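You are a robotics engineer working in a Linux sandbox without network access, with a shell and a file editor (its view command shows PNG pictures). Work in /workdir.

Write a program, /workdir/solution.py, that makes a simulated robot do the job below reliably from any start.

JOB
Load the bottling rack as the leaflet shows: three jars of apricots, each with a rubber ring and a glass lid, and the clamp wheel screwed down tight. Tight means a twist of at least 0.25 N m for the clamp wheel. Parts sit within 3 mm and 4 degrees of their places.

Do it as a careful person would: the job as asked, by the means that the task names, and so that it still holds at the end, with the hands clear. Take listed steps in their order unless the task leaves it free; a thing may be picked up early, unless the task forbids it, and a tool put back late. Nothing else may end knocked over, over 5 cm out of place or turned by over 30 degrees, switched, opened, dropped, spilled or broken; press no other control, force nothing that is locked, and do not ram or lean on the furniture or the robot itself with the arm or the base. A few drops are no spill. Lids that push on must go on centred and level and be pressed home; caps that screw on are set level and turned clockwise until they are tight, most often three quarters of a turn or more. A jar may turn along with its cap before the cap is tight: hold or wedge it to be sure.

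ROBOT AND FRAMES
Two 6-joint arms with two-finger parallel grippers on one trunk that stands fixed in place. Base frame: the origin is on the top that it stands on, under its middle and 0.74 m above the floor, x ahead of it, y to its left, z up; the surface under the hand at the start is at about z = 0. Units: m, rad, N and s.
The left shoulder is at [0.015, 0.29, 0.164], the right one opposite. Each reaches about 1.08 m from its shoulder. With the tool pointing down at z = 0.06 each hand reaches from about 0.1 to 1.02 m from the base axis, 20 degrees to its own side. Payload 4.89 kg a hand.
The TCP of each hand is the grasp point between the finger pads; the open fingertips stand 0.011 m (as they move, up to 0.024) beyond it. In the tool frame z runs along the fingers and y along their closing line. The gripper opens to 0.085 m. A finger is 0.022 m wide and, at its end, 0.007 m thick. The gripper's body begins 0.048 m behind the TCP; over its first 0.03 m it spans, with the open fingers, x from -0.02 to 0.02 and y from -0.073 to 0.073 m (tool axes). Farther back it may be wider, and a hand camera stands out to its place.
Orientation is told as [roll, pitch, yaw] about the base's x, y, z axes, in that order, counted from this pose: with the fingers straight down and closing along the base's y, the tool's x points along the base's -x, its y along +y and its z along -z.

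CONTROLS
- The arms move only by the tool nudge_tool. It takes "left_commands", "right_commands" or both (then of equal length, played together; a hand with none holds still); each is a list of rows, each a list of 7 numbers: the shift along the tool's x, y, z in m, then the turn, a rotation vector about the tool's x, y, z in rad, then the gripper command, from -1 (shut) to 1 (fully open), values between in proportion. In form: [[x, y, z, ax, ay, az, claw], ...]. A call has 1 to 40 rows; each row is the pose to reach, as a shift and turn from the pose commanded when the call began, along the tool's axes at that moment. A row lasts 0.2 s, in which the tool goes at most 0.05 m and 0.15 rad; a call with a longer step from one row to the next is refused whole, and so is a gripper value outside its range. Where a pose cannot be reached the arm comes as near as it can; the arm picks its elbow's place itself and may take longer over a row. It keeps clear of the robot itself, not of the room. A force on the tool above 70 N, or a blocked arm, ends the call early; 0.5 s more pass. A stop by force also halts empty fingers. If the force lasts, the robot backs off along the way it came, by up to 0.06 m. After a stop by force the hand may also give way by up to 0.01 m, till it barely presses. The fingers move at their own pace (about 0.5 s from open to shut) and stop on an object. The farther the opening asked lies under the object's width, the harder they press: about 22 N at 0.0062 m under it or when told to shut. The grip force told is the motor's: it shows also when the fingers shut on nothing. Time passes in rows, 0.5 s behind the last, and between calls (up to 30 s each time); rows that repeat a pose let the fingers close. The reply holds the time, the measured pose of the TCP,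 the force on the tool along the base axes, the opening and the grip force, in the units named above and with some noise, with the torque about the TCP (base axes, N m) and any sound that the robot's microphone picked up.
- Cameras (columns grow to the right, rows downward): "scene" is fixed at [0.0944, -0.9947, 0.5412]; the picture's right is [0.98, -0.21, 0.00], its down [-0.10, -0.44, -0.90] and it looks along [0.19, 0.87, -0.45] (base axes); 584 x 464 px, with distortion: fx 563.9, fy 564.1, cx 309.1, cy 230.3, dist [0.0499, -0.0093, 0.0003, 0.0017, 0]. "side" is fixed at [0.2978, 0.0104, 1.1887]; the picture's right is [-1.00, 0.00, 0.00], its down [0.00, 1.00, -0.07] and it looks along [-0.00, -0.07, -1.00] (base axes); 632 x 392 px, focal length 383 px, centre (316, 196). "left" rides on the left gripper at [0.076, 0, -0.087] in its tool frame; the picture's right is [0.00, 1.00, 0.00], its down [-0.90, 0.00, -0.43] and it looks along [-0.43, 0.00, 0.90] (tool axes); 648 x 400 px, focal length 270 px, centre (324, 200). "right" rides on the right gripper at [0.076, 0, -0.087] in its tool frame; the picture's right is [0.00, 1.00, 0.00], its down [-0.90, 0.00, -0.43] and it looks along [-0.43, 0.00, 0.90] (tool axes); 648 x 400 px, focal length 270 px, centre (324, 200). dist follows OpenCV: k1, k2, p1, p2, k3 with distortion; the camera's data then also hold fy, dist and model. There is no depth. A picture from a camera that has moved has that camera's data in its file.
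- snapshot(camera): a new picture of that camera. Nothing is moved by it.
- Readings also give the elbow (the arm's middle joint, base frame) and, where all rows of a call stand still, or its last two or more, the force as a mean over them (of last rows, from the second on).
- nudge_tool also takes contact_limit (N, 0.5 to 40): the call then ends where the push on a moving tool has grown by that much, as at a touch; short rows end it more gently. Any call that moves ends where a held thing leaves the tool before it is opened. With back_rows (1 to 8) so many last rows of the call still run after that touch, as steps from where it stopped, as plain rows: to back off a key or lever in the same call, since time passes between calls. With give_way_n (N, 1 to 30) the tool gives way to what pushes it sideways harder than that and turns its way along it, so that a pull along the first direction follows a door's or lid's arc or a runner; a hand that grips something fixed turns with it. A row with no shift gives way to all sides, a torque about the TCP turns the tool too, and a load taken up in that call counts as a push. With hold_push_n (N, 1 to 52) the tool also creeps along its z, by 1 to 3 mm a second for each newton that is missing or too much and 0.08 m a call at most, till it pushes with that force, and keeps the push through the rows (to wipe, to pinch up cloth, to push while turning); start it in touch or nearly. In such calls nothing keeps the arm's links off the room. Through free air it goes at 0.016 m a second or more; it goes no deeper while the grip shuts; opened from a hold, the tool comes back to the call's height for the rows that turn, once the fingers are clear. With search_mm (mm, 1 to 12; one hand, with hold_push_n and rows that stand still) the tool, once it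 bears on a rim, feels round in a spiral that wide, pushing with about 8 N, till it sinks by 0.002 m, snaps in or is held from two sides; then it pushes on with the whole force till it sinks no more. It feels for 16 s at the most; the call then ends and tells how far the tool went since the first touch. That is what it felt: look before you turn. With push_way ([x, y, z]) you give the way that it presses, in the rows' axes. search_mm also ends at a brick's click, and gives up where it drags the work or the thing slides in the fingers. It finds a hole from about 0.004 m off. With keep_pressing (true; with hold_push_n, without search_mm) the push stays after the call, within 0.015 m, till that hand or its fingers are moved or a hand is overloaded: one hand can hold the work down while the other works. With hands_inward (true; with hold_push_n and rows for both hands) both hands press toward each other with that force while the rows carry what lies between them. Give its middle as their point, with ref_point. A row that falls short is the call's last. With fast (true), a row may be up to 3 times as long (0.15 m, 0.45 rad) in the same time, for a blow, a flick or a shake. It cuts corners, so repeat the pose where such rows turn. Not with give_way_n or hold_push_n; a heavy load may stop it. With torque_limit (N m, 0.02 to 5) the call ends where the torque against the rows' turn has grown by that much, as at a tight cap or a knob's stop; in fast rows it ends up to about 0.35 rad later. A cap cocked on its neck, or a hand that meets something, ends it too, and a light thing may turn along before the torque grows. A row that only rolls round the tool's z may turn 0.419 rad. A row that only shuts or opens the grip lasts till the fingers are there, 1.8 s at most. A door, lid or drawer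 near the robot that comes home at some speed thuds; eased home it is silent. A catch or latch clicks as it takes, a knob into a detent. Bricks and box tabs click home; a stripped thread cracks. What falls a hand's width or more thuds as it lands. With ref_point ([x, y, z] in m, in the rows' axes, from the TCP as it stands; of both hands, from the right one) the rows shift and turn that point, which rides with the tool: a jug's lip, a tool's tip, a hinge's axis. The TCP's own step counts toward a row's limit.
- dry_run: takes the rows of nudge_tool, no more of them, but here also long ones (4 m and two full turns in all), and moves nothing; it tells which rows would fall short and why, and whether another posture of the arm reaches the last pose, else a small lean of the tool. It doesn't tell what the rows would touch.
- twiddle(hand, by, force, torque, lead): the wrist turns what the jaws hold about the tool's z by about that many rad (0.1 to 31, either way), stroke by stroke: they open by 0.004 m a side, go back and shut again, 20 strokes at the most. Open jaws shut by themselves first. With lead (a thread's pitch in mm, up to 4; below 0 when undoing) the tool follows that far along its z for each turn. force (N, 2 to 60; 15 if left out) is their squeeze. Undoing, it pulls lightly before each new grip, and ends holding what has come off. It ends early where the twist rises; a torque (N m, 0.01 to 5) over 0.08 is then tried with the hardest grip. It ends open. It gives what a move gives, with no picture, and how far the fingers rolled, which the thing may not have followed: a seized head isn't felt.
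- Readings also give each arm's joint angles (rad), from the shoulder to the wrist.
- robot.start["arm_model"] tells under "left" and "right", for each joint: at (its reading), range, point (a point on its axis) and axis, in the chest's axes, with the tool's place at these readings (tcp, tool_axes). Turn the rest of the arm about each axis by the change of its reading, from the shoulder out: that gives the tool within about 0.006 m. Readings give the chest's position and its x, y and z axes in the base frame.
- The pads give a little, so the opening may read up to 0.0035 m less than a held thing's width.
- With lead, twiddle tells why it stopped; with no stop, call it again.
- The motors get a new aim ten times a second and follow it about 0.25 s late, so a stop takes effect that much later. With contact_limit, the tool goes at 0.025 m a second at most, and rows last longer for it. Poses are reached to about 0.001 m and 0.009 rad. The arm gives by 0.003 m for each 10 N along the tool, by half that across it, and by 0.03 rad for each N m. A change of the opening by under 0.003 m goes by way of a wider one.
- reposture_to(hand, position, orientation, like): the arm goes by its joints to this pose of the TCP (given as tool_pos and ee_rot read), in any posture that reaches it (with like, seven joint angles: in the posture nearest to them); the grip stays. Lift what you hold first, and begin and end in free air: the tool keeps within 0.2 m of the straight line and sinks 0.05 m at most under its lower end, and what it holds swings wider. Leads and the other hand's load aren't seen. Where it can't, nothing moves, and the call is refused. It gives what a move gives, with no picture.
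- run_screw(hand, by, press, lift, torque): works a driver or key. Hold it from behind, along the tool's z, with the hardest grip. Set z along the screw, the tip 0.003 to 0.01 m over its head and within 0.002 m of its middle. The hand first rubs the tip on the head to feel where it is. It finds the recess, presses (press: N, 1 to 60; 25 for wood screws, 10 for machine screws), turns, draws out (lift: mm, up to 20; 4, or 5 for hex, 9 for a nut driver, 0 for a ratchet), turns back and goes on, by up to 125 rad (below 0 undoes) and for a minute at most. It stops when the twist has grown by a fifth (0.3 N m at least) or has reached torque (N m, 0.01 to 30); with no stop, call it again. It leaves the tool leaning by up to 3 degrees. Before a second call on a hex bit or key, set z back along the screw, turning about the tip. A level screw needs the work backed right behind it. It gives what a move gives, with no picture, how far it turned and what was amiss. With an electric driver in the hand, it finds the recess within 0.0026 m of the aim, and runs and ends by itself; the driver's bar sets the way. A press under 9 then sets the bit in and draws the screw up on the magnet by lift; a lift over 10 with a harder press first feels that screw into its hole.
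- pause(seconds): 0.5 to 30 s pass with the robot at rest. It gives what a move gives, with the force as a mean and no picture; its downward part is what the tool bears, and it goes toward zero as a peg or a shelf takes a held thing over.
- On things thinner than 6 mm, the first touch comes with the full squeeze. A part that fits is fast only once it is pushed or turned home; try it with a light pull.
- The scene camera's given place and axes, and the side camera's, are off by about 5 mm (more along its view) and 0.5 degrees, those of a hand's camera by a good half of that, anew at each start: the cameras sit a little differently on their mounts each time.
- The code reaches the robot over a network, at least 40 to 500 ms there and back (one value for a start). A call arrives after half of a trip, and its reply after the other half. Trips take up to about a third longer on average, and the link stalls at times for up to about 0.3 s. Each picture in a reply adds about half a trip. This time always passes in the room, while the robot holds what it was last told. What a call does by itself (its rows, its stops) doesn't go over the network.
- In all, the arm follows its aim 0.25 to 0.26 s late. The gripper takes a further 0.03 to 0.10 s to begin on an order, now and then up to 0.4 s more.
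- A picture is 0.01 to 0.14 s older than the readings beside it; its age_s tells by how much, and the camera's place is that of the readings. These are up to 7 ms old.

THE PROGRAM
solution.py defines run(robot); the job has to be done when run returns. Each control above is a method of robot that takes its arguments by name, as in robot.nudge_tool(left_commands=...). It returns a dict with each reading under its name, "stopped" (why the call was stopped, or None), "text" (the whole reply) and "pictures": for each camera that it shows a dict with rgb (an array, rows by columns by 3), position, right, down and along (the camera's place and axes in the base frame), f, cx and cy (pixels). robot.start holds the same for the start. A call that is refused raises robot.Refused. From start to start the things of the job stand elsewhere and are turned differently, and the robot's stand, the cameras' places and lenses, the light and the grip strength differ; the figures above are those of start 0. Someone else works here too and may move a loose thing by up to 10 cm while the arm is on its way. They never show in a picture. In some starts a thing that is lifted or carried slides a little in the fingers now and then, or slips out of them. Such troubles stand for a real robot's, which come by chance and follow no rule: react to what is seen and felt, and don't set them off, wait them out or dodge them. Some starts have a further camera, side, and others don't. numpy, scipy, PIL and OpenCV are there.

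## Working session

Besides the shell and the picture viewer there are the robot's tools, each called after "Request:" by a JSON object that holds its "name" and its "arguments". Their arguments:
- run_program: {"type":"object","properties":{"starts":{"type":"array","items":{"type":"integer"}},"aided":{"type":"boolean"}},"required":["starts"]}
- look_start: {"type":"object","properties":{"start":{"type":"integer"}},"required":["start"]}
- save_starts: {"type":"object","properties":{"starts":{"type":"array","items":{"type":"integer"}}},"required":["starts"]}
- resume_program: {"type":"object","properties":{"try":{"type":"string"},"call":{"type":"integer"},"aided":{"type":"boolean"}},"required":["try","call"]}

Start 0 reads:
time_s: 0.0
left_tool_pos: [0.5506, 0.1076, 0.3323]
left_ee_rot: [0.0, 0.0, 0.002]
left_wrist_force: [0.0, 0.5, -0.7]
left_ft_torque: [0.0, 0.05, 0.02]
left_grip_width: 0.0852
left_finger_force: 0.0
left_joint angles: [0.335, 0.176, 0.0, 1.415, 1.592, 1.571, 0.335]
left_elbow: [0.1268, 0.3918, 0.5835]
right_tool_pos: [0.5476, -0.3296, 0.3648]
right_ee_rot: [0.0, 0.0, 0.0]
right_wrist_force: [0.8, -0.8, -0.7]
right_ft_torque: [-0.03, 0.03, 0.0]
right_grip_width: 0.0851
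right_finger_force: 0.0
right_joint angles: [-0.091, -0.033, 0.0, 1.559, 1.525, 1.571, -0.091]
right_elbow: [0.0487, -0.4127, 0.5914]
chest position: [0.0002, -0.0001, 0.1641]
chest axes: [[1.0, 0.0004, 0.0], [-0.0004, 1.0, 0.0], [0.0, 0.0, 1.0]]
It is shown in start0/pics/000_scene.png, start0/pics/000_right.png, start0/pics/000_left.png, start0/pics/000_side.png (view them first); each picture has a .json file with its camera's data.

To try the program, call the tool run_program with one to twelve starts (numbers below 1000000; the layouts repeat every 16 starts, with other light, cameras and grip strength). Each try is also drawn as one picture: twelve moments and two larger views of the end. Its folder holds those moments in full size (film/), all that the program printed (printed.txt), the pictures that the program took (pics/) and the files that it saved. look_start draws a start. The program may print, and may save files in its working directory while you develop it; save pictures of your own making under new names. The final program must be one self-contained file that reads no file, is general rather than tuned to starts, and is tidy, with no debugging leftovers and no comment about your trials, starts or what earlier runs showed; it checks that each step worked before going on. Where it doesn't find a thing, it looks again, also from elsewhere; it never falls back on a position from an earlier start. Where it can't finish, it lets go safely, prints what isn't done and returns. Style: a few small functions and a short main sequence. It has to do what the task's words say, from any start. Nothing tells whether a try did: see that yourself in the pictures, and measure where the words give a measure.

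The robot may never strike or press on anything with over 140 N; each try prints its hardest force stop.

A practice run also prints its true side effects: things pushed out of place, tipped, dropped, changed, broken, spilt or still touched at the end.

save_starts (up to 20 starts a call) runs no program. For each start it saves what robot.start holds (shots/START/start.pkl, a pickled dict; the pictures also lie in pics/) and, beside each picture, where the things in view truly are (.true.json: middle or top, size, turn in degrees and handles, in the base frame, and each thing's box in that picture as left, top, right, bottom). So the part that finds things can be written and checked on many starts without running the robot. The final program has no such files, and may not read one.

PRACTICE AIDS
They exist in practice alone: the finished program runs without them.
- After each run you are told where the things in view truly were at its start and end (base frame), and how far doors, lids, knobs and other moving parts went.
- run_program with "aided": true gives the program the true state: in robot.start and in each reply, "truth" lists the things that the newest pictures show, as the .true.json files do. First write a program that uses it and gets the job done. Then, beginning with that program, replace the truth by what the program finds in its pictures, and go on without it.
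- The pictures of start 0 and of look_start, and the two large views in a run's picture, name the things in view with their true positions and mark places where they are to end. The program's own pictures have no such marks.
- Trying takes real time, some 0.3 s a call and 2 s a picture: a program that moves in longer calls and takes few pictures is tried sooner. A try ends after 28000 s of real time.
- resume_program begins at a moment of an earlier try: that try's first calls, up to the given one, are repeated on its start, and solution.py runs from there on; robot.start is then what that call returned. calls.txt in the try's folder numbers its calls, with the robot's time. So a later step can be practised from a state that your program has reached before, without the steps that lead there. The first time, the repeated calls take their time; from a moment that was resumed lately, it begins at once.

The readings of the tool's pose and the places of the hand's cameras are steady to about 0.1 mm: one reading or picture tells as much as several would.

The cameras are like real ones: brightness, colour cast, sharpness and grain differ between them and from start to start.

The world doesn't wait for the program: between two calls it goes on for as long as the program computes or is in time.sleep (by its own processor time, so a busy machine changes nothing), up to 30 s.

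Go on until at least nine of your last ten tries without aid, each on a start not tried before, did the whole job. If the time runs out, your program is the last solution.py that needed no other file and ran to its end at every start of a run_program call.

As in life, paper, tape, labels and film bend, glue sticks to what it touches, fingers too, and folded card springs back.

```bash
cd /workdir; ls -laR . | head -60; cat start0/pics/*.json
```

```text
.:
total 16
drwxr-xr-x  4 agent agent 4096 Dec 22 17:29 .
drwxr-xr-x 22 root  root  4096 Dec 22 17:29 ..
drwxr-xr-x  2 agent agent 4096 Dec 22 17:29 pics
drwxr-xr-x  3 agent agent 4096 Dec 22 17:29 start0

./pics:
total 8
drwxr-xr-x 2 agent agent 4096 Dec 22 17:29 .
drwxr-xr-x 4 agent agent 4096 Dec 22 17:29 ..

./start0:
total 12
drwxr-xr-x 3 agent agent 4096 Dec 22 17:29 .
drwxr-xr-x 4 agent agent 4096 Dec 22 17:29 ..
drwxr-xr-x 2 agent agent 4096 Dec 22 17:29 pics

./start0/pics:
total 1396
drwxr-xr-x 2 agent agent   4096 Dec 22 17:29 .
drwxr-xr-x 3 agent agent   4096 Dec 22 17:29 ..
-rw-r--r-- 1 agent agent    195 Jan  1  1970 000_left.json
-rw-r--r-- 1 agent agent 315991 Jan  1  1970 000_left.png
-rw-r--r-- 1 agent agent    195 Jan  1  1970 000_right.json
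-rw-r--r-- 1 agent agent 338773 Jan  1  1970 000_right.png
-rw-r--r-- 1 agent agent    277 Jan  1  1970 000_scene.json
-rw-r--r-- 1 agent agent 395172 Jan  1  1970 000_scene.png
-rw-r--r-- 1 agent agent    194 Jan  1  1970 000_side.json
-rw-r--r-- 1 agent agent 347837 Jan  1  1970 000_side.png
{"position": [0.4741, 0.1076, 0.4196], "right": [-0.0012, 1.0, -0.0009], "down": [0.903, 0.0015, 0.4296], "along": [0.4296, -0.0003, -0.903], "f": 269.5, "cx": 324.0, "cy": 200.0, "age_s": 0.053}{"position": [0.4714, -0.3303, 0.4518], "right": [-0.001, 1.0, -0.0003], "down": [0.9031, 0.001, 0.4293], "along": [0.4293, 0.0002, -0.9031], "f": 269.5, "cx": 324.0, "cy": 200.0, "age_s": 0.049}{"position": [0.0944, -0.9947, 0.5412], "right": [0.9769, -0.2138, 0.0], "down": [-0.0953, -0.4354, -0.8952], "along": [0.1914, 0.8745, -0.4457], "f": 563.9, "cx": 309.1, "cy": 230.3, "fy": 564.1, "dist": [0.0499, -0.0093, 0.0003, 0.0017, 0], "model": "radial", "age_s": 0.052}{"position": [0.2978, 0.0104, 1.1887], "right": [-1.0, 0.0014, 0.0], "down": [0.0014, 0.9978, -0.0663], "along": [-0.0001, -0.0663, -0.9978], "f": 382.9, "cx": 316.0, "cy": 196.0, "age_s": 0.05}
```

View /workdir/start0/pics/000_scene.png

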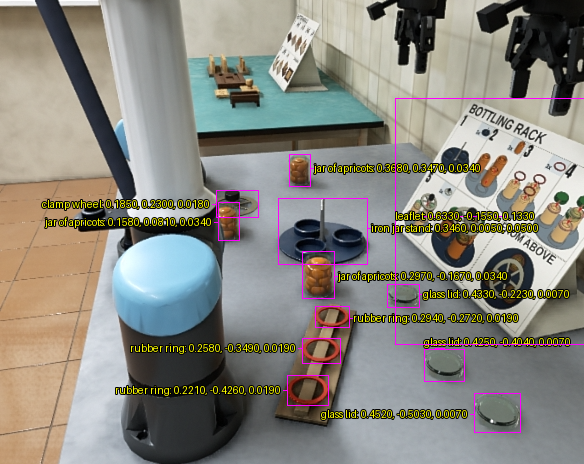

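View /workdir/start0/pics/000_right.png

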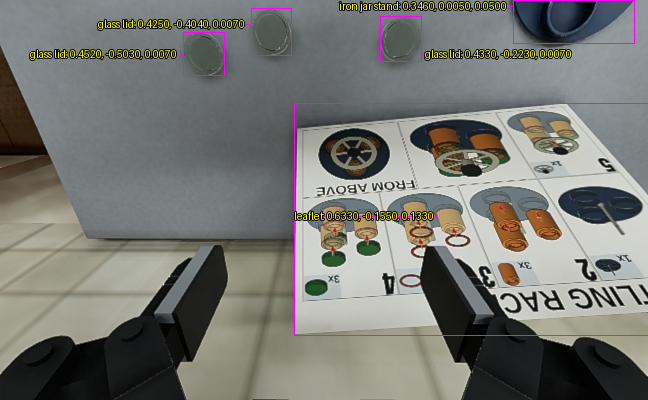

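View /workdir/start0/pics/000_left.png

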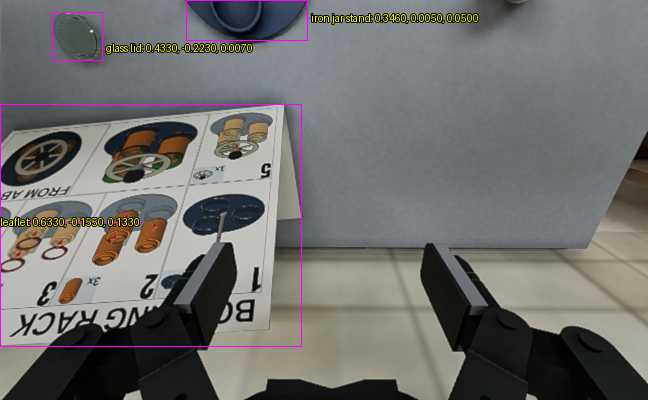

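View /workdir/start0/pics/000_side.png

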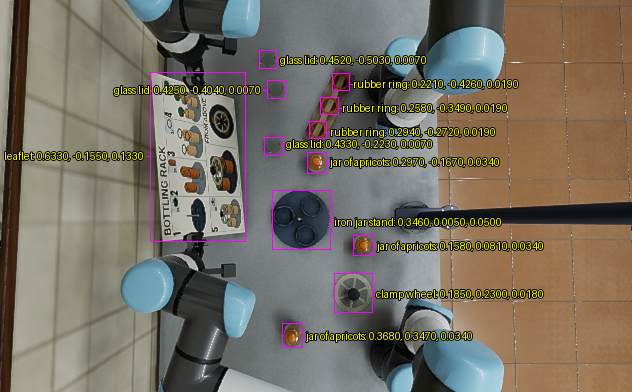

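Request:
{"name": "save_starts", "arguments": {"starts": [0,1,2,3,4,5,6,7,8,9,10,11,12,13,14,15]}}

```text
shots/0: start.pkl, pics/000_scene.true.json, pics/000_right.true.json, pics/000_left.true.json, pics/000_side.true.json
shots/1: start.pkl, pics/000_scene.true.json, pics/000_right.true.json, pics/000_left.true.json, pics/000_side.true.json
shots/2: start.pkl, pics/000_scene.true.json, pics/000_right.true.json, pics/000_left.true.json, pics/000_side.true.json
shots/3: start.pkl, pics/000_scene.true.json, pics/000_right.true.json, pics/000_left.true.json, pics/000_side.true.json
shots/4: start.pkl, pics/000_scene.true.json, pics/000_right.true.json, pics/000_left.true.json, pics/000_side.true.json
shots/5: start.pkl, pics/000_scene.true.json, pics/000_right.true.json, pics/000_left.true.json, pics/000_side.true.json
shots/6: start.pkl, pics/000_scene.true.json, pics/000_right.true.json, pics/000_left.true.json, pics/000_side.true.json
shots/7: start.pkl, pics/000_scene.true.json, pics/000_right.true.json, pics/000_left.true.json, pics/000_side.true.json
shots/8: start.pkl, pics/000_scene.true.json, pics/000_right.true.json, pics/000_left.true.json, pics/000_side.true.json
shots/9: start.pkl, pics/000_scene.true.json, pics/000_right.true.json, pics/000_left.true.json, pics/000_side.true.json
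shots/10: start.pkl, pics/000_scene.true.json, pics/000_right.true.json, pics/000_left.true.json, pics/000_side.true.json
shots/11: start.pkl, pics/000_scene.true.json, pics/000_right.true.json, pics/000_left.true.json, pics/000_side.true.json
shots/12: start.pkl, pics/000_scene.true.json, pics/000_right.true.json, pics/000_left.true.json, pics/000_side.true.json
shots/13: start.pkl, pics/000_scene.true.json, pics/000_right.true.json, pics/000_left.true.json, pics/000_side.true.json
shots/14: start.pkl, pics/000_scene.true.json, pics/000_right.true.json, pics/000_left.true.json, pics/000_side.true.json
shots/15: start.pkl, pics/000_scene.true.json, pics/000_right.true.json, pics/000_left.true.json, pics/000_side.true.json
```

```bash
cd /workdir; ls -R shots | head -40; nproc; free -g; python3 -V; python3 -c "import cv2, scipy, numpy; print(cv2.__version__, scipy.__version__, numpy.__version__)"; pip list 2>/dev/null
```

```text
shots:
0
1
10
11
12
13
14
15
2
3
4
5
6
7
8
9

shots/0:
pics
start.pkl

shots/0/pics:
000_left.json
000_left.png
000_left.true.json
000_right.json
000_right.png
000_right.true.json
000_scene.json
000_scene.png
000_scene.true.json
000_side.json
000_side.png
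000_side.true.json

shots/1:
pics
start.pkl

2
               total        used        free      shared  buff/cache   available
Mem:               3           0           3           0           0           3
Swap:              0           0           0
Python 3.13.15
4.12.0 1.16.1 2.3.5
```

```bash
cd /workdir; cat shots/0/pics/000_scene.true.json; echo; cat shots/0/pics/000_side.true.json; echo; python3 -c "
import pickle
s=pickle.load(open('shots/0/start.pkl','rb'))
for k,v in s.items():
    if k=='pictures':
        for c,p in v.items(): print(c,{a:(b if a!='rgb' else b.shape) for a,b in p.items()})
    else: print(k,repr(v))
"
```

```text
{"time_s": 0.0, "things": [{"name": "iron jar stand", "centre": [0.346, 0.005, 0.05], "size": [0.18, 0.18, 0.099], "yaw": -101.0, "tilt": 0, "foot_top_z": [0.0, 0.099], "box": [278, 198, 367, 264]}, {"name": "jar of apricots", "centre": [0.297, -0.167, 0.034], "size": [0.054, 0.054, 0.068], "yaw": -14.0, "tilt": 0, "foot_top_z": [0.0, 0.068], "box": [302, 251, 334, 298]}, {"name": "rubber ring", "centre": [0.294, -0.272, 0.019], "size": [0.054, 0.054, 0.003], "yaw": -115.0, "tilt": 0, "foot_top_z": [0.017, 0.02], "box": [315, 306, 349, 327]}, {"name": "glass lid", "centre": [0.425, -0.404, 0.007], "size": [0.054, 0.054, 0.014], "yaw": 126.0, "tilt": 0, "foot_top_z": [0.0, 0.014], "box": [424, 349, 464, 381]}, {"name": "jar of apricots", "centre": [0.368, 0.347, 0.034], "size": [0.054, 0.054, 0.068], "yaw": -65.0, "tilt": 0, "foot_top_z": [0.0, 0.068], "box": [289, 154, 310, 186]}, {"name": "rubber ring", "centre": [0.258, -0.349, 0.019], "size": [0.054, 0.054, 0.003], "yaw": -115.0, "tilt": 0, "foot_top_z": [0.017, 0.02], "box": [302, 338, 340, 363]}, {"name": "glass lid", "centre": [0.433, -0.223, 0.007], "size": [0.054, 0.054,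 0.014], "yaw": -95.0, "tilt": 0, "foot_top_z": [0.0, 0.014], "box": [387, 284, 419, 307]}, {"name": "jar of apricots", "centre": [0.158, 0.081, 0.034], "size": [0.054, 0.054, 0.068], "yaw": 5.0, "tilt": 0, "foot_top_z": [0.0, 0.068], "box": [218, 202, 239, 240]}, {"name": "rubber ring", "centre": [0.221, -0.426, 0.019], "size": [0.054, 0.054, 0.003], "yaw": -115.0, "tilt": 0, "foot_top_z": [0.017, 0.02], "box": [287, 375, 328, 405]}, {"name": "glass lid", "centre": [0.452, -0.503, 0.007], "size": [0.054, 0.054, 0.014], "yaw": 159.0, "tilt": 0, "foot_top_z": [0.0, 0.014], "box": [474, 393, 520, 432]}, {"name": "clamp wheel", "centre": [0.185, 0.23, 0.018], "size": [0.118, 0.118, 0.036], "yaw": -99.0, "tilt": 0, "foot_top_z": [0.0, 0.036], "box": [216, 190, 258, 217]}, {"name": "leaflet", "centre": [0.633, -0.155, 0.133], "size": [0.42, 0.193, 0.265], "yaw": -85.0, "tilt": 0, "foot_top_z": [0.0, 0.265], "box": [395, 98, 622, 344]}]}
{"time_s": 0.0, "things": [{"name": "iron jar stand", "centre": [0.346, 0.005, 0.05], "size": [0.18, 0.18, 0.099], "yaw": -101.0, "tilt": 0, "foot_top_z": [0.0, 0.099], "box": [272, 190, 330, 249]}, {"name": "jar of apricots", "centre": [0.297, -0.167, 0.034], "size": [0.054, 0.054, 0.068], "yaw": -14.0, "tilt": 0, "foot_top_z": [0.0, 0.068], "box": [307, 152, 326, 173]}, {"name": "rubber ring", "centre": [0.294, -0.272, 0.019], "size": [0.054, 0.054, 0.003], "yaw": -115.0, "tilt": 0, "foot_top_z": [0.017, 0.02], "box": [309, 121, 326, 138]}, {"name": "glass lid", "centre": [0.425, -0.404, 0.007], "size": [0.054, 0.054, 0.014], "yaw": 126.0, "tilt": 0, "foot_top_z": [0.0, 0.014], "box": [267, 80, 285, 98]}, {"name": "jar of apricots", "centre": [0.368, 0.347, 0.034], "size": [0.054, 0.054, 0.068], "yaw": -65.0, "tilt": 0, "foot_top_z": [0.0, 0.068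], "box": [282, 323, 302, 347]}, {"name": "rubber ring", "centre": [0.258, -0.349, 0.019], "size": [0.054, 0.054, 0.003], "yaw": -115.0, "tilt": 0, "foot_top_z": [0.017, 0.02], "box": [320, 97, 338, 114]}, {"name": "glass lid", "centre": [0.433, -0.223, 0.007], "size": [0.054, 0.054, 0.014], "yaw": -95.0, "tilt": 0, "foot_top_z": [0.0, 0.014], "box": [264, 137, 282, 155]}, {"name": "jar of apricots", "centre": [0.158, 0.081, 0.034], "size": [0.054, 0.054, 0.068], "yaw": 5.0, "tilt": 0, "foot_top_z": [0.0, 0.068], "box": [353, 235, 373, 255]}, {"name": "rubber ring", "centre": [0.221, -0.426, 0.019], "size": [0.054, 0.054, 0.003], "yaw": -115.0, "tilt": 0, "foot_top_z": [0.017, 0.02], "box": [332, 73, 349, 90]}, {"name": "glass lid", "centre": [0.452, -0.503, 0.007], "size": [0.054, 0.054, 0.014], "yaw": 159.0, "tilt": 0, "foot_top_z": [0.0, 0.014], "box": [259, 50, 276, 68]}, {"name": "clamp wheel", "centre": [0.185, 0.23, 0.018], "size": [0.118, 0.118, 0.036], "yaw": -99.0, "tilt": 0, "foot_top_z": [0.0, 0.036], "box": [334, 273, 372, 312]}, {"name": "leaflet", "centre": [0.633, -0.155, 0.133], "size": [0.42, 0.193, 0.265], "yaw": -85.0, "tilt": 0, "foot_top_z": [0.0, 0.265], "box": [150, 72, 245, 241]}]}
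stopped None
text 'time_s: 0.0\nleft_tool_pos: [0.5506, 0.1076, 0.3323]\nleft_ee_rot: [0.0, 0.0, 0.002]\nleft_wrist_force: [0.0, 0.5, -0.7]\nleft_ft_torque: [0.0, 0.05, 0.02]\nleft_grip_width: 0.0852\nleft_finger_force: 0.0\nleft_joint angles: [0.335, 0.176, 0.0, 1.415, 1.592, 1.571, 0.335]\nleft_elbow: [0.1268, 0.3918, 0.5835]\nright_tool_pos: [0.5476, -0.3296, 0.3648]\nright_ee_rot: [0.0, 0.0, 0.0]\nright_wrist_force: [0.8, -0.8, -0.7]\nright_ft_torque: [-0.03, 0.03, 0.0]\nright_grip_width: 0.0851\nright_finger_force: 0.0\nright_joint angles: [-0.091, -0.033, 0.0, 1.559, 1.525, 1.571, -0.091]\nright_elbow: [0.0487, -0.4127, 0.5914]\nchest position: [0.0002, -0.0001, 0.1641]\nchest axes: [[1.0, 0.0004, 0.0], [-0.0004, 1.0, 0.0], [0.0, 0.0, 1.0]]'
time_s 0.0
left_tool_pos [0.5506, 0.1076, 0.3323]
left_ee_rot [0.0, 0.0, 0.002]
left_wrist_force [0.0, 0.5, -0.7]
left_ft_torque [0.0, 0.05, 0.02]
left_grip_width 0.0852
left_finger_force 0.0
left_joint angles [0.335, 0.176, 0.0, 1.415, 1.592, 1.571, 0.335]
left_elbow [0.1268, 0.3918, 0.5835]
right_tool_pos [0.5476, -0.3296, 0.3648]
right_ee_rot [0.0, 0.0, 0.0]
right_wrist_force [0.8, -0.8, -0.7]
right_ft_torque [-0.03, 0.03, 0.0]
right_grip_width 0.0851
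right_finger_force 0.0
right_joint angles [-0.091, -0.033, 0.0, 1.559, 1.525, 1.571, -0.091]
right_elbow [0.0487, -0.4127, 0.5914]
chest position [0.0002, -0.0001, 0.1641]
chest axes [[1.0, 0.0004, 0.0], [-0.0004, 1.0, 0.0], [0.0, 0.0, 1.0]]
scene {'position': array([ 0.0944, -0.9947,  0.5412]), 'right': array([ 0.9769, -0.2138,  0.    ]), 'down': array([-0.0953, -0.4354, -0.8952]), 'along': array([ 0.1914,  0.8745, -0.4457]), 'f': 563.9, 'cx': 309.1, 'cy': 230.3, 'fy': 564.1, 'dist': array([ 0.0499, -0.0093,  0.0003,  0.0017,  0.    ]), 'model': 'radial', 'age_s': 0.052, 'rgb': (464, 584, 3)}
right {'position': array([ 0.4714, -0.3303,  0.4518]), 'right': array([-1.e-03,  1.e+00, -3.e-04]), 'down': array([0.9031, 0.001 , 0.4293]), 'along': array([ 4.293e-01,  2.000e-04, -9.031e-01]), 'f': 269.5, 'cx': 324.0, 'cy': 200.0, 'age_s': 0.049, 'rgb': (400, 648, 3)}
left {'position': array([0.4741, 0.1076, 0.4196]), 'right': array([-1.2e-03,  1.0e+00, -9.0e-04]), 'down': array([0.903 , 0.0015, 0.4296]), 'along': array([ 4.296e-01, -3.000e-04, -9.030e-01]), 'f': 269.5, 'cx': 324.0, 'cy': 200.0, 'age_s': 0.053, 'rgb': (400, 648, 3)}
side {'position': array([0.2978, 0.0104, 1.1887]), 'right': array([-1.    ,  0.0014,  0.    ]), 'down': array([ 0.0014,  0.9978, -0.0663]), 'along': array([-1.000e-04, -6.630e-02, -9.978e-01]), 'f': 382.9, 'cx': 316.0, 'cy': 196.0, 'age_s': 0.05, 'rgb': (392, 632, 3)}
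arm_model {'left': {'at': [0.33475, 0.17541, 0.0, 1.41616, 1.59209, 1.57062, 0.33528], 'range': [[-2.96706, 2.96706], [-1.65806, 1.95477], [0.0, 0.0], [0.03491, 2.86234], [-1.15192, 4.76475], [-2.96706, 2.96706], [-3.05433, 3.05433]], 'point': [[0.06, 0.42, 0.0], [0.0147, 0.2897, 0.0], [0.0147, 0.2897, 0.0], [0.1278, 0.389, 0.4185], [0.4979, 0.2602, 0.4103], [0.4562, 0.1403, 0.4103], [0.5507, 0.1074, 0.3104]], 'axis': [[0.0, 0.0, -1.0], [0.3286, 0.9445, 0.0], [0.0, 0.0, 0.0], [0.3286, 0.9445, 0.0], [-0.3286, -0.9445, 0.0], [0.9445, -0.3286, 0.0005], [-0.0004, 0.0004, 1.0]], 'slides': [False, False, False, False, False, False, False], 'tcp': [0.5507, 0.1073, 0.1684], 'tool_axes': [[-1.0, -0.0005, -0.0004], [-0.0005, 1.0, -0.0004], [0.0004, -0.0004, -1.0]]}, 'right': {'at': [-0.09111, -0.03334, 0.0, 1.55806, 1.52472, 1.5708, -0.09146], 'range': [[-2.96706, 2.96706], [-1.65806, 1.95477], [0.0, 0.0], [0.03491, 2.86234], [-1.15192, 4.76475], [-2.96706, 2.96706], [-3.05433, 3.05433]], 'point': [[0.06, -0.42, 0.0], [0.0726, -0.2826, 0.0], [0.0726, -0.2826, 0.0], [0.0466, -0.4117, 0.4248], [0.4365, -0.4474, 0.4428], [0.4481, -0.3209, 0.4428], [0.5477, -0.33, 0.3428]], 'axis': [[0.0, 0.0, 1.0], [0.0911, 0.9958, 0.0], [0.0, 0.0, 0.0], [0.0911, 0.9958, 0.0], [-0.0911, -0.9958, 0.0], [-0.9958, 0.0911, 0.0], [0.0, 0.0, -1.0]], 'slides': [False, False, False, False, False, False, False], 'tcp': [0.5476, -0.33, 0.2008], 'tool_axes': [[-1.0, -0.0003, 0.0], [-0.0003, 1.0, 0.0], [0.0, 0.0, -1.0]]}}
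```

```bash
cd /workdir; python3 -c "
import pickle, json, glob, numpy as np, cv2
for i in range(16):
    s=pickle.load(open(f'shots/{i}/start.pkl','rb'))
    print('START',i, s['left_tool_pos'], s['right_tool_pos'], s['chest position'], s['chest axes'][0])
    for c,p in s['pictures'].items(): print('  ',c,p['rgb'].shape,p['position'],p['along'],p['f'],p.get('dist'))
    seen={}
    for f in glob.glob(f'shots/{i}/pics/*.true.json'):
        d=json.load(open(f))
        for t in (d if isinstance(d,list) else d['things']):
            k=json.dumps({a:b for a,b in t.items() if a not in('box','box_px')})
            seen[k]=1
    for k in sorted(seen): print('    ',k[:200])
" | head -120
```

```text
START 0 [0.5506, 0.1076, 0.3323] [0.5476, -0.3296, 0.3648] [0.0002, -0.0001, 0.1641] [1.0, 0.0004, 0.0]
   scene (464, 584, 3) [ 0.0944 -0.9947  0.5412] [ 0.1914  0.8745 -0.4457] 563.9 [ 0.0499 -0.0093  0.0003  0.0017  0.    ]
   right (400, 648, 3) [ 0.4714 -0.3303  0.4518] [ 4.293e-01  2.000e-04 -9.031e-01] 269.5 None
   left (400, 648, 3) [0.4741 0.1076 0.4196] [ 4.296e-01 -3.000e-04 -9.030e-01] 269.5 None
   side (392, 632, 3) [0.2978 0.0104 1.1887] [-1.000e-04 -6.630e-02 -9.978e-01] 382.9 None
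     {"name": "clamp wheel", "centre": [0.185, 0.23, 0.018], "size": [0.118, 0.118, 0.036], "yaw": -99.0, "tilt": 0, "foot_top_z": [0.0, 0.036]}
     {"name": "glass lid", "centre": [0.425, -0.404, 0.007], "size": [0.054, 0.054, 0.014], "yaw": 126.0, "tilt": 0, "foot_top_z": [0.0, 0.014]}
     {"name": "glass lid", "centre": [0.433, -0.223, 0.007], "size": [0.054, 0.054, 0.014], "yaw": -95.0, "tilt": 0, "foot_top_z": [0.0, 0.014]}
     {"name": "glass lid", "centre": [0.452, -0.503, 0.007], "size": [0.054, 0.054, 0.014], "yaw": 159.0, "tilt": 0, "foot_top_z": [0.0, 0.014]}
     {"name": "iron jar stand", "centre": [0.346, 0.005, 0.05], "size": [0.18, 0.18, 0.099], "yaw": -101.0, "tilt": 0, "foot_top_z": [0.0, 0.099]}
     {"name": "jar of apricots", "centre": [0.158, 0.081, 0.034], "size": [0.054, 0.054, 0.068], "yaw": 5.0, "tilt": 0, "foot_top_z": [0.0, 0.068]}
     {"name": "jar of apricots", "centre": [0.297, -0.167, 0.034], "size": [0.054, 0.054, 0.068], "yaw": -14.0, "tilt": 0, "foot_top_z": [0.0, 0.068]}
     {"name": "jar of apricots", "centre": [0.368, 0.347, 0.034], "size": [0.054, 0.054, 0.068], "yaw": -65.0, "tilt": 0, "foot_top_z": [0.0, 0.068]}
     {"name": "leaflet", "centre": [0.633, -0.155, 0.133], "size": [0.42, 0.193, 0.265], "yaw": -85.0, "tilt": 0, "foot_top_z": [0.0, 0.265]}
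     {"name": "rubber ring", "centre": [0.221, -0.426, 0.019], "size": [0.054, 0.054, 0.003], "yaw": -115.0, "tilt": 0, "foot_top_z": [0.017, 0.02]}
     {"name": "rubber ring", "centre": [0.258, -0.349, 0.019], "size": [0.054, 0.054, 0.003], "yaw": -115.0, "tilt": 0, "foot_top_z": [0.017, 0.02]}
     {"name": "rubber ring", "centre": [0.294, -0.272, 0.019], "size": [0.054, 0.054, 0.003], "yaw": -115.0, "tilt": 0, "foot_top_z": [0.017, 0.02]}
START 1 [0.5533, 0.0921, 0.3378] [0.618, -0.4085, 0.3632] [0.0002, -0.0001, 0.164] [1.0, 0.0, 0.0]
   scene (464, 584, 3) [0.029  0.9009 0.468 ] [ 0.3554 -0.8691 -0.344 ] 642.4 [ 0.0499 -0.0093  0.0003  0.0017  0.    ]
   right (400, 648, 3) [ 0.5421 -0.4082  0.4502] [ 0.4291  0.0013 -0.9032] 269.5 None
   left (400, 648, 3) [0.4773 0.0918 0.4252] [ 0.4292  0.0012 -0.9033] 269.5 None
   side (392, 632, 3) [0.0963 0.2524 1.1364] [ 0.2061 -0.3515 -0.9132] 365.8 None
     {"name": "clamp wheel", "centre": [0.397, 0.286, 0.018], "size": [0.118, 0.118, 0.036], "yaw": -163.0, "tilt": 0, "foot_top_z": [0.0, 0.036]}
     {"name": "glass lid", "centre": [0.21, -0.069, 0.007], "size": [0.054, 0.054, 0.014], "yaw": 163.0, "tilt": 0, "foot_top_z": [0.0, 0.014]}
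     {"name": "glass lid", "centre": [0.333, -0.206, 0.007], "size": [0.054, 0.054, 0.014], "yaw": 162.0, "tilt": 0, "foot_top_z": [0.0, 0.014]}
     {"name": "glass lid", "centre": [0.437, -0.255, 0.007], "size": [0.054, 0.054, 0.014], "yaw": 176.0, "tilt": 0, "foot_top_z": [0.0, 0.014]}
     {"name": "iron jar stand", "centre": [0.36, -0.026, 0.05], "size": [0.18, 0.18, 0.099], "yaw": -88.0, "tilt": 0, "foot_top_z": [0.0, 0.099]}
     {"name": "jar of apricots", "centre": [0.165, 0.04, 0.034], "size": [0.054, 0.054, 0.068], "yaw": 85.0, "tilt": 0, "foot_top_z": [0.0, 0.068]}
     {"name": "jar of apricots", "centre": [0.262, 0.333, 0.034], "size": [0.054, 0.054, 0.068], "yaw": 74.0, "tilt": 0, "foot_top_z": [0.0, 0.068]}
     {"name": "jar of apricots", "centre": [0.28, 0.123, 0.034], "size": [0.054, 0.054, 0.068], "yaw": -118.0, "tilt": 0, "foot_top_z": [0.0, 0.068]}
     {"name": "leaflet", "centre": [0.641, 0.065, 0.133], "size": [0.42, 0.193, 0.265], "yaw": -95.0, "tilt": 0, "foot_top_z": [0.0, 0.265]}
     {"name": "rubber ring", "centre": [0.177, -0.185, 0.019], "size": [0.054, 0.054, 0.003], "yaw": -73.0, "tilt": 0, "foot_top_z": [0.017, 0.02]}
     {"name": "rubber ring", "centre": [0.201, -0.266, 0.019], "size": [0.054, 0.054, 0.003], "yaw": -73.0, "tilt": 0, "foot_top_z": [0.017, 0.02]}
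     {"name": "rubber ring", "centre": [0.225, -0.348, 0.019], "size": [0.054, 0.054, 0.003], "yaw": -73.0, "tilt": 0, "foot_top_z": [0.017, 0.02]}
START 2 [0.548, 0.1203, 0.3409] [0.5805, -0.405, 0.3374] [-0.0002, 0.0001, 0.1638] [1.0, 0.0, 0.0]
   scene (464, 584, 3) [0.3353 0.9678 0.5471] [-0.0516 -0.8825 -0.4675] 545.7 [ 0.0499 -0.0093  0.0003  0.0017  0.    ]
   right (400, 648, 3) [ 0.5047 -0.4049  0.4241] [ 4.291e-01  8.000e-04 -9.033e-01] 269.5 None
   left (400, 648, 3) [0.4718 0.1205 0.4279] [ 4.291e-01  7.000e-04 -9.033e-01] 269.5 None
   side (392, 632, 3) [-0.1203  1.4638  1.1315] [ 0.2068 -0.7996 -0.5637] 538.5 None
     {"name": "clamp wheel", "centre": [0.168, 0.234, 0.018], "size": [0.118, 0.118, 0.036], "yaw": -127.0, "tilt": 0, "foot_top_z": [0.0, 0.036]}
     {"name": "glass lid", "centre": [0.316, -0.402, 0.007], "size": [0.054, 0.054, 0.014], "yaw": -129.0, "tilt": 0, "foot_top_z": [0.0, 0.014]}
     {"name": "glass lid", "centre": [0.332, -0.287, 0.007], "size": [0.054, 0.054, 0.014], "yaw": -131.0, "tilt": 0, "foot_top_z": [0.0, 0.014]}
     {"name": "glass lid", "centre": [0.416, -0.468, 0.007], "size": [0.054, 0.054, 0.014], "yaw": 125.0, "tilt": 0, "foot_top_z": [0.0, 0.014]}
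     {"name": "iron jar stand", "centre": [0.304, -0.002, 0.05], "size": [0.18, 0.18, 0.099], "yaw": -45.0, "tilt": 0, "foot_top_z": [0.0, 0.099]}
     {"name": "jar of apricots", "centre": [0.281, 0.485, 0.034], "size": [0.054, 0.054, 0.068], "yaw": -59.0, "tilt": 0, "foot_top_z": [0.0, 0.068]}
     {"name": "jar of apricots", "centre": [0.402, 0.172, 0.034], "size": [0.054, 0.054, 0.068], "yaw": -85.0, "tilt": 0, "foot_top_z": [0.0, 0.068]}
     {"name": "jar of apricots", "centre": [0.454, 0.333, 0.034], "size": [0.054, 0.054, 0.068], "yaw": -151.0, "tilt": 0, "foot_top_z": [0.0, 0.068]}
     {"name": "leaflet", "centre": [0.581, -0.009, 0.133], "size": [0.42, 0.193, 0.265], "yaw": -99.0, "tilt": 0, "foot_top_z": [0.0, 0.265]}
     {"name": "rubber ring", "centre": [0.214, -0.377, 0.019], "size": [0.054, 0.054, 0.003], "yaw": -93.0, "tilt": 0, "foot_top_z": [0.017, 0.02]}
     {"name": "rubber ring", "centre": [0.218, -0.292, 0.019], "size": [0.054, 0.054, 0.003], "yaw": -93.0, "tilt": 0, "foot_top_z": [0.017, 0.02]}
     {"name": "rubber ring", "centre": [0.222, -0.207, 0.019], "size": [0.054, 0.054, 0.003], "yaw": -93.0, "tilt": 0, "foot_top_z": [0.017, 0.02]}
START 3 [0.408, 0.8521, 0.3378] [0.4742, -0.0246, 0.2932] [0.0, 0.0, 0.164] [1.0, 0.0, 0.0]
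   scene (464, 584, 3) [0.583  1.6587 0.4523] [-0.2386 -0.9465 -0.2174] 642.4 [ 0.0499 -0.0093  0.0003  0.0017  0.    ]
   right (400, 648, 3) [ 0.3972 -0.0248  0.3798] [ 4.307e-01  4.000e-04 -9.025e-01] 269.5 None
   left (400, 648, 3) [0.3315 0.8525 0.425 ] [ 4.309e-01  7.000e-04 -9.024e-01] 269.5 None
   side (392, 632, 3) [-0.2399  0.204   1.5371] [ 0.3507  0.05   -0.9352] 538.5 None
     {"name": "clamp wheel", "centre": [0.391, 0.403, 0.018], "size": [0.118, 0.118, 0.036], "yaw": -180.0, "tilt": 0, "foot_top_z": [0.0, 0.036]}
     {"name": "glass lid", "centre": [0.366, -0.086, 0.007], "size": [0.054, 0.054, 0.014], "yaw": 178.0, "tilt": 0, "foot_top_z": [0.0, 0.014]}
     {"name": "glass lid", "centre": [0.424, -0.007, 0.007], "size": [0.054, 0.054, 0.014], "yaw": -98.0, "tilt": 0, "foot_top_z": [0.0, 0.014]}
     {"name": "glass lid", "centre": [0.446, -0.244, 0.007], "size": [0.054, 0.054, 0.014], "yaw": 37.0, "tilt": 0, "foot_top_z": [0.0, 0.014]}
     {"name": "iron jar stand", "centre": [0.259, 0.197, 0.05], "size": [0.18, 0.18, 0.099], "yaw": 11.0, "tilt": 0, "foot_top_z": [0.0, 0.099]}
     {"name": "jar of apricots", "centre": [0.064, 0.558, 0.034], "size": [0.054, 0.054, 0.068], "yaw": -1.0, "tilt": 0, "foot_top_z": [0.0, 0.068]}
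     {"name": "jar of apricots", "centre": [0.223, 0.641, 0.034], "size": [0.054, 0.054, 0.068], "yaw": 12.0, "tilt": 0, "foot_top_z": [0.0, 0.068]}
     {"name": "jar of apricots", "centre": [0.229, 0.397, 0.034], "size": [0.054, 0.054, 0.068], "yaw": 61.0, "tilt": 0, "foot_top_z": [0.0, 0.068]}
     {"name": "leaflet", "centre": [0.632, 0.145, 0.133], "size": [0.42, 0.193, 0.265], "yaw": -94.0, "tilt": 0, "foot_top_z": [0.0, 0.265]}
     {"name": "ring rest", "centre": [0.253, -0.065, 0.009], "size": [0.25, 0.068, 0.017], "yaw": -97.0, "tilt": 0, "foot_top_z": [0.0, 0.017]}
     {"name": "rubber ring", "centre": [0.243, -0.149, 0.019], "size": [0.054, 0.054, 0.003], "yaw": -97.0, "tilt": 0, "foot_top_z": [0.017, 0.02]}
     {"name": "rubber ring", "centre": [0.253, -0.065, 0.019], "size": [0.054, 0.054, 0.003], "yaw": -97.0, "tilt": 0, "foot_top_z": [0.017, 0.02]}
     {"name": "rubber ring", "centre": [0.263, 0.02, 0.019], "size": [0.054, 0.054, 0.003], "yaw": -97.0, "tilt": 0, "foot_top_z": [0.017, 0.02]}
START 4 [0.608, 0.3429, 0.3321] [0.5426, -0.1423, 0.3619] [0.0002, 0.0001, 0.1638] [1.0, 0.0, 0.0]
   scene (464, 584, 3) [0.2017 0.9001 0.3624] [ 0.1651 -0.9546 -0.2481] 462.3 [ 0.0499 -0.0093  0.0003  0.0017  0.    ]
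   right (400, 648, 3) [ 0.4659 -0.1419  0.4489] [ 4.299e-01 -4.000e-04 -9.029e-01] 269.5 None
   left (400, 648, 3) [0.532  0.3432 0.4196] [ 0.4301 -0.001  -0.9028] 269.5 None
   side (392, 632, 3) [0.0137 0.0434 1.1334] [ 0.2683 -0.042  -0.9624] 437.1 None
     {"name": "clamp wheel", "centre": [0.522, 0.26, 0.018], "size": [0.118, 0.118, 0.036], "yaw": 55.0, "tilt": 0, "foot_top_z": [0.0, 0.036]}
     {"name": "glass lid", "centre": [0.126, -0.249, 0.007], "size": [0.054, 0.054, 0.014], "yaw": 101.0, "tilt": 0, "foot_top_z": [0.0, 0.014]}
     {"name": "glass lid", "centre": [0.348, -0.466, 0.007], "size": [0.054, 0.054, 0.014], "yaw": 35.0, "tilt": 0, "foot_top_z": [0.0, 0.014]}
     {"name": "glass lid", "centre": [0.377, 0.023, 0.007], "size": [0.054, 0.054, 0.014], "yaw": 6.0, "tilt": 0, "foot_top_z": [0.0, 0.014]}
     {"name": "iron jar stand", "centre": [0.216, 0.086, 0.05], "size": [0.18, 0.18, 0.099], "yaw": -74.0, "tilt": 0, "foot_top_z": [0.0, 0.099]}
     {"name": "jar of apricots", "centre": [0.128, 0.278, 0.034], "size": [0.054, 0.054, 0.068], "yaw": 119.0, "tilt": 0, "foot_top_z": [0.0, 0.068]}
     {"name": "jar of apricots", "centre": [0.263, 0.346, 0.034], "size": [0.054, 0.054, 0.068], "yaw": 126.0, "tilt": 0, "foot_top_z": [0.0, 0.068]}
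     {"name": "jar of apricots", "centre": [0.348, -0.183, 0.034], "size": [0.054, 0.054, 0.068], "yaw": -96.0, "tilt": 0, "foot_top_z": [0.0, 0.068]}
     {"name": "leaflet", "centre": [0.572, -0.063, 0.133], "size": [0.42, 0.193, 0.265], "yaw": -97.0, "tilt": 0, "foot_top_z": [0.0, 0.265]}
     {"name": "rubber ring", "centre": [0.218, -0.346, 0.019], "size": [0.054, 0.054, 0.003], "yaw": -91.0, "tilt": 0, "foot_top_z": [0.017, 0.02]}
     {"name": "rubber ring", "centre": [0.219, -0.261, 0.019], "size": [0.054, 0.054, 0.003], "yaw": -91.0, "tilt": 0, "foot_top_z": [0.017, 0.02]}
     {"name": "rubber ring", "centre": [0.221, -0.176, 0.019], "size": [0.054, 0.054, 0.003], "yaw": -91.0, "tilt": 0, "foot_top_z": [0.017, 0.02]}
START 5 [0.6406, 0.0929, 0.2799] [0.5624, -0.3459, 0.3423] [-0.0, -0.0001, 0.1641] [1.0, 0.0004, 0.0]
   scene (464, 584, 3) [0.101  0.7855 0.4668] [ 0.2304 -0.8891 -0.3955] 553.4 [ 0.0499 -0.0093  0.0003  0.0017  0.    ]
   right (400, 648, 3) [ 0.4865 -0.3463  0.4291] [ 4.307e-01  5.000e-04 -9.025e-01] 269.5 None
   left (400, 648, 3) [0.5641 0.0929 0.3672] [ 4.310e-01  5.000e-04 -9.024e-01] 269.5 None
   side (392, 632, 3) [ 0.0335 -0.0836  1.0413] [ 0.2839  0.036  -0.9582] 375.3 None
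     {"name": "clamp wheel", "centre": [0.326, 0.227, 0.018], "size": [0.118, 0.118, 0.036], "yaw": -95.0, "tilt": 0, "foot_top_z": [0.0, 0.036]}
     {"name": "glass lid", "centre": [0.094, -0.232, 0.007], "size": [0.054, 0.054, 0.014], "yaw": 58.0, "tilt": 0, "foot_top_z": [0.0, 0.014]}
     {"name": "glass lid", "centre": [0.205, -0.135, 0.007], "size": [0.054, 0.054, 0.014], "yaw": 2.0, "tilt": 0, "foot_top_z": [0.0, 0.014]}
     {"name": "glass lid", "centre": [0.437, 0.051, 0.007], "size": [0.054, 0.054, 0.014], "yaw": -89.0, "tilt": 0, "foot_top_z": [0.0, 0.014]}
     {"name": "iron jar stand", "centre": [0.305, 0.0, 0.05], "size": [0.18, 0.18, 0.099], "yaw": -90.0, "tilt": 0, "foot_top_z": [0.0, 0.099]}
     {"name": "jar of apricots", "centre": [0.141, -0.002, 0.034], "size": [0.054, 0.054, 0.068], "yaw": -83.0, "tilt": 0, "foot_top_z": [0.0, 0.068]}
     {"name": "jar of apricots", "centre": [0.187, 0.299, 0.034], "size": [0.054, 0.054, 0.068], "yaw": -69.0, "tilt": 0, "foot_top_z": [0.0, 0.068]}
     {"name": "jar of apricots", "centre": [0.475, 0.234, 0.034], "size": [0.054, 0.054, 0.068], "yaw": 15.0, "tilt": 0, "foot_top_z": [0.0, 0.068]}
     {"name": "leaflet", "centre": [0.644, 0.014, 0.133], "size": [0.42, 0.193, 0.265], "yaw": -90.0, "tilt": 0, "foot_top_z": [0.0, 0.265]}
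     {"name": "ring rest", "centre": [0.384, -0.285, 0.009], "size": [0.25, 0.068, 0.017], "yaw": -68.0, "tilt": 0, "foot_top_z": [0.0, 0.017]}
     {"name": "rubber ring", "centre": [0.352, -0.206, 0.019], "size": [0.054, 0.054, 0.003], "yaw": -68.0, "tilt": 0, "foot_top_z": [0.017, 0.02]}
     {"name": "rubber ring", "centre": [0.384, -0.285, 0.019], "size": [0.054, 0.054, 0.003], "yaw": -68.0, "tilt": 0, "foot_top_z": [0.017, 0.02]}
     {"name": "rubber ring", "centre": [0.416, -0.364, 0.019], "size": [0.054, 0.054, 0.003], "yaw": -68.0, "tilt": 0, "foot_top_z": [0.017, 0.02]}
START 6 [0.4626, 0.1075, 0.3784] [0.5273, -0.334, 0.3761] [0.0001, 0.0001, 0.1641] [1.0, 0.0004, 0.0]
   scene (464, 584, 3) [ 0.216  -0.8762  0.4549] [ 0.0771  0.9185 -0.3878] 491.3 [ 0.0499 -0.0093  0.0003  0.0017  0.    ]
   right (400, 648, 3) [ 0.4507 -0.3338  0.463 ] [ 4.295e-01 -8.000e-04 -9.031e-01] 269.5 None
   left (400, 648, 3) [0.3867 0.1076 0.4659] [ 4.289e-01 -5.000e-04 -9.033e-01] 269.5 None
   side (392, 632, 3) [ 0.0479 -0.0389  1.0978] [ 0.2111  0.0145 -0.9774] 428.6 None
     {"name": "clamp wheel", "centre": [0.388, 0.2, 0.018], "size": [0.118, 0.118, 0.036], "yaw": 86.0, "tilt": 0, "foot_top_z": [0.0, 0.036]}
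     {"name": "glass lid", "centre": [0.359, -0.295, 0.007], "size": [0.054, 0.054, 0.014], "yaw": -168.0, "tilt": 0, "foot_top_z": [0.0, 0.014]}
     {"name": "glass lid", "centre": [0.404, -0.185, 0.007], "size": [0.054, 0.054, 0.014], "yaw": -5.0, "tilt": 0, "foot_top_z": [0.0, 0.014]}
     {"name": "glass lid", "centre": [0.519, -0.281, 0.007], "size": [0.054, 0.054, 0.014], "yaw": 4.0, "tilt": 0, "foot_top_z": [0.0, 0.014]}
     {"name": "iron jar stand", "centre": [0.279, -0.01, 0.05], "size": [0.18, 0.18, 0.099], "yaw": -24.0, "tilt": 0, "foot_top_z": [0.0, 0.099]}
     {"name": "jar of apricots", "centre": [0.129, 0.173, 0.034], "size": [0.054, 0.054, 0.068], "yaw": -149.0, "tilt": 0, "foot_top_z": [0.0, 0.068]}
     {"name": "jar of apricots", "centre": [0.157, 0.27, 0.034], "size": [0.054, 0.054, 0.068], "yaw": 7.0, "tilt": 0, "foot_top_z": [0.0, 0.068]}
     {"name": "jar of apricots", "centre": [0.342, 0.379, 0.034], "size": [0.054, 0.054, 0.068], "yaw": 32.0, "tilt": 0, "foot_top_z": [0.0, 0.068]}
     {"name": "leaflet", "centre": [0.623, 0.056, 0.133], "size": [0.42, 0.193, 0.265], "yaw": -81.0, "tilt": 0, "foot_top_z": [0.0, 0.265]}
     {"name": "rubber ring", "centre": [0.206, -0.199, 0.019], "size": [0.054, 0.054, 0.003], "yaw": -71.0, "tilt": 0, "foot_top_z": [0.017, 0.02]}
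     {"name": "rubber ring", "centre": [0.234, -0.279, 0.019], "size": [0.054, 0.054, 0.003], "yaw": -71.0, "tilt": 0, "foot_top_z": [0.017, 0.02]}Traceback (most recent call last):
  File "<string>", line 13, in <module>
    for k in sorted(seen): print('    ',k[:200])
                           ~~~~~^^^^^^^^^^^^^^^^
BrokenPipeError: [Errno 32] Broken pipe
```

```bash
cd /workdir; mkdir -p dev; cat > dev/layout.py <<'E'
import pickle, json, glob, numpy as np, cv2
def truth(i):
    seen={}
    for f in glob.glob(f'/workdir/shots/{i}/pics/*.true.json'):
        for t in json.load(open(f))['things']:
            seen[(t['name'],tuple(t['centre']))]=t
    return list(seen.values())
if __name__=='__main__':
    ims=[]
    for i in range(16):
        s=pickle.load(open(f'shots/{i}/start.pkl','rb'))
        S=330
        im=np.full((400,500,3),255,np.uint8)
        P=lambda x,y:(int(250-y*S*0.85),int(340-x*S*0.85*1.0))
        k=S*0.85
        for t in truth(i):
            x,y,_=t['centre']; n=t['name']
            col={'jar of apricots':(0,140,255),'rubber ring':(0,0,220),'glass lid':(0,160,0),'clamp wheel':(100,100,100),'iron jar stand':(120,0,0)}.get(n,(0,0,0))
            if n in('leaflet','ring rest'):
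                a=np.radians(t['yaw']);u=np.array([np.cos(a),np.sin(a)]);v=np.array([-u[1],u[0]])
                pts=[P(*(np.array([x,y])+u*t['size'][0]/2*s1+v*t['size'][1]/2*s2)) for s1,s2 in((1,1),(1,-1),(-1,-1),(-1,1))]
                cv2.polylines(im,[np.array(pts)],True,col,1)
            else: cv2.circle(im,P(x,y),int(t['size'][0]/2*k),col,2)
        for sy in(.42,-.42): cv2.circle(im,P(.06,sy),int(.09*k),(200,200,0),1)
        for h in('left','right'): cv2.drawMarker(im,P(*s[h+'_tool_pos'][:2]),(255,0,255),0,10)
        cv2.drawMarker(im,P(0,0),(0,0,0),0,10)
        cv2.putText(im,f"{i} {list(s['pictures'])} {s['arm_model']['left']['point'][0]}",(5,20),0,.4,(0,0,0))
        cv2.rectangle(im,(0,0),(499,399),(0,0,0))
        ims.append(im)
    cv2.imwrite('dev/layouts.png',np.vstack([np.hstack(ims[r*4:r*4+4]) for r in range(4)]))
    for cam in('scene','side'):
        ims=[]
        for i in range(16):
            im=cv2.imread(f'shots/{i}/pics/000_{cam}.png')
            ims.append(cv2.resize(im,(500,380)))
        cv2.imwrite(f'dev/all_{cam}.png',np.vstack([np.hstack(ims[r*4:r*4+4]) for r in range(4)]))
E
python3 dev/layout.py
```

```text
(no output)
```

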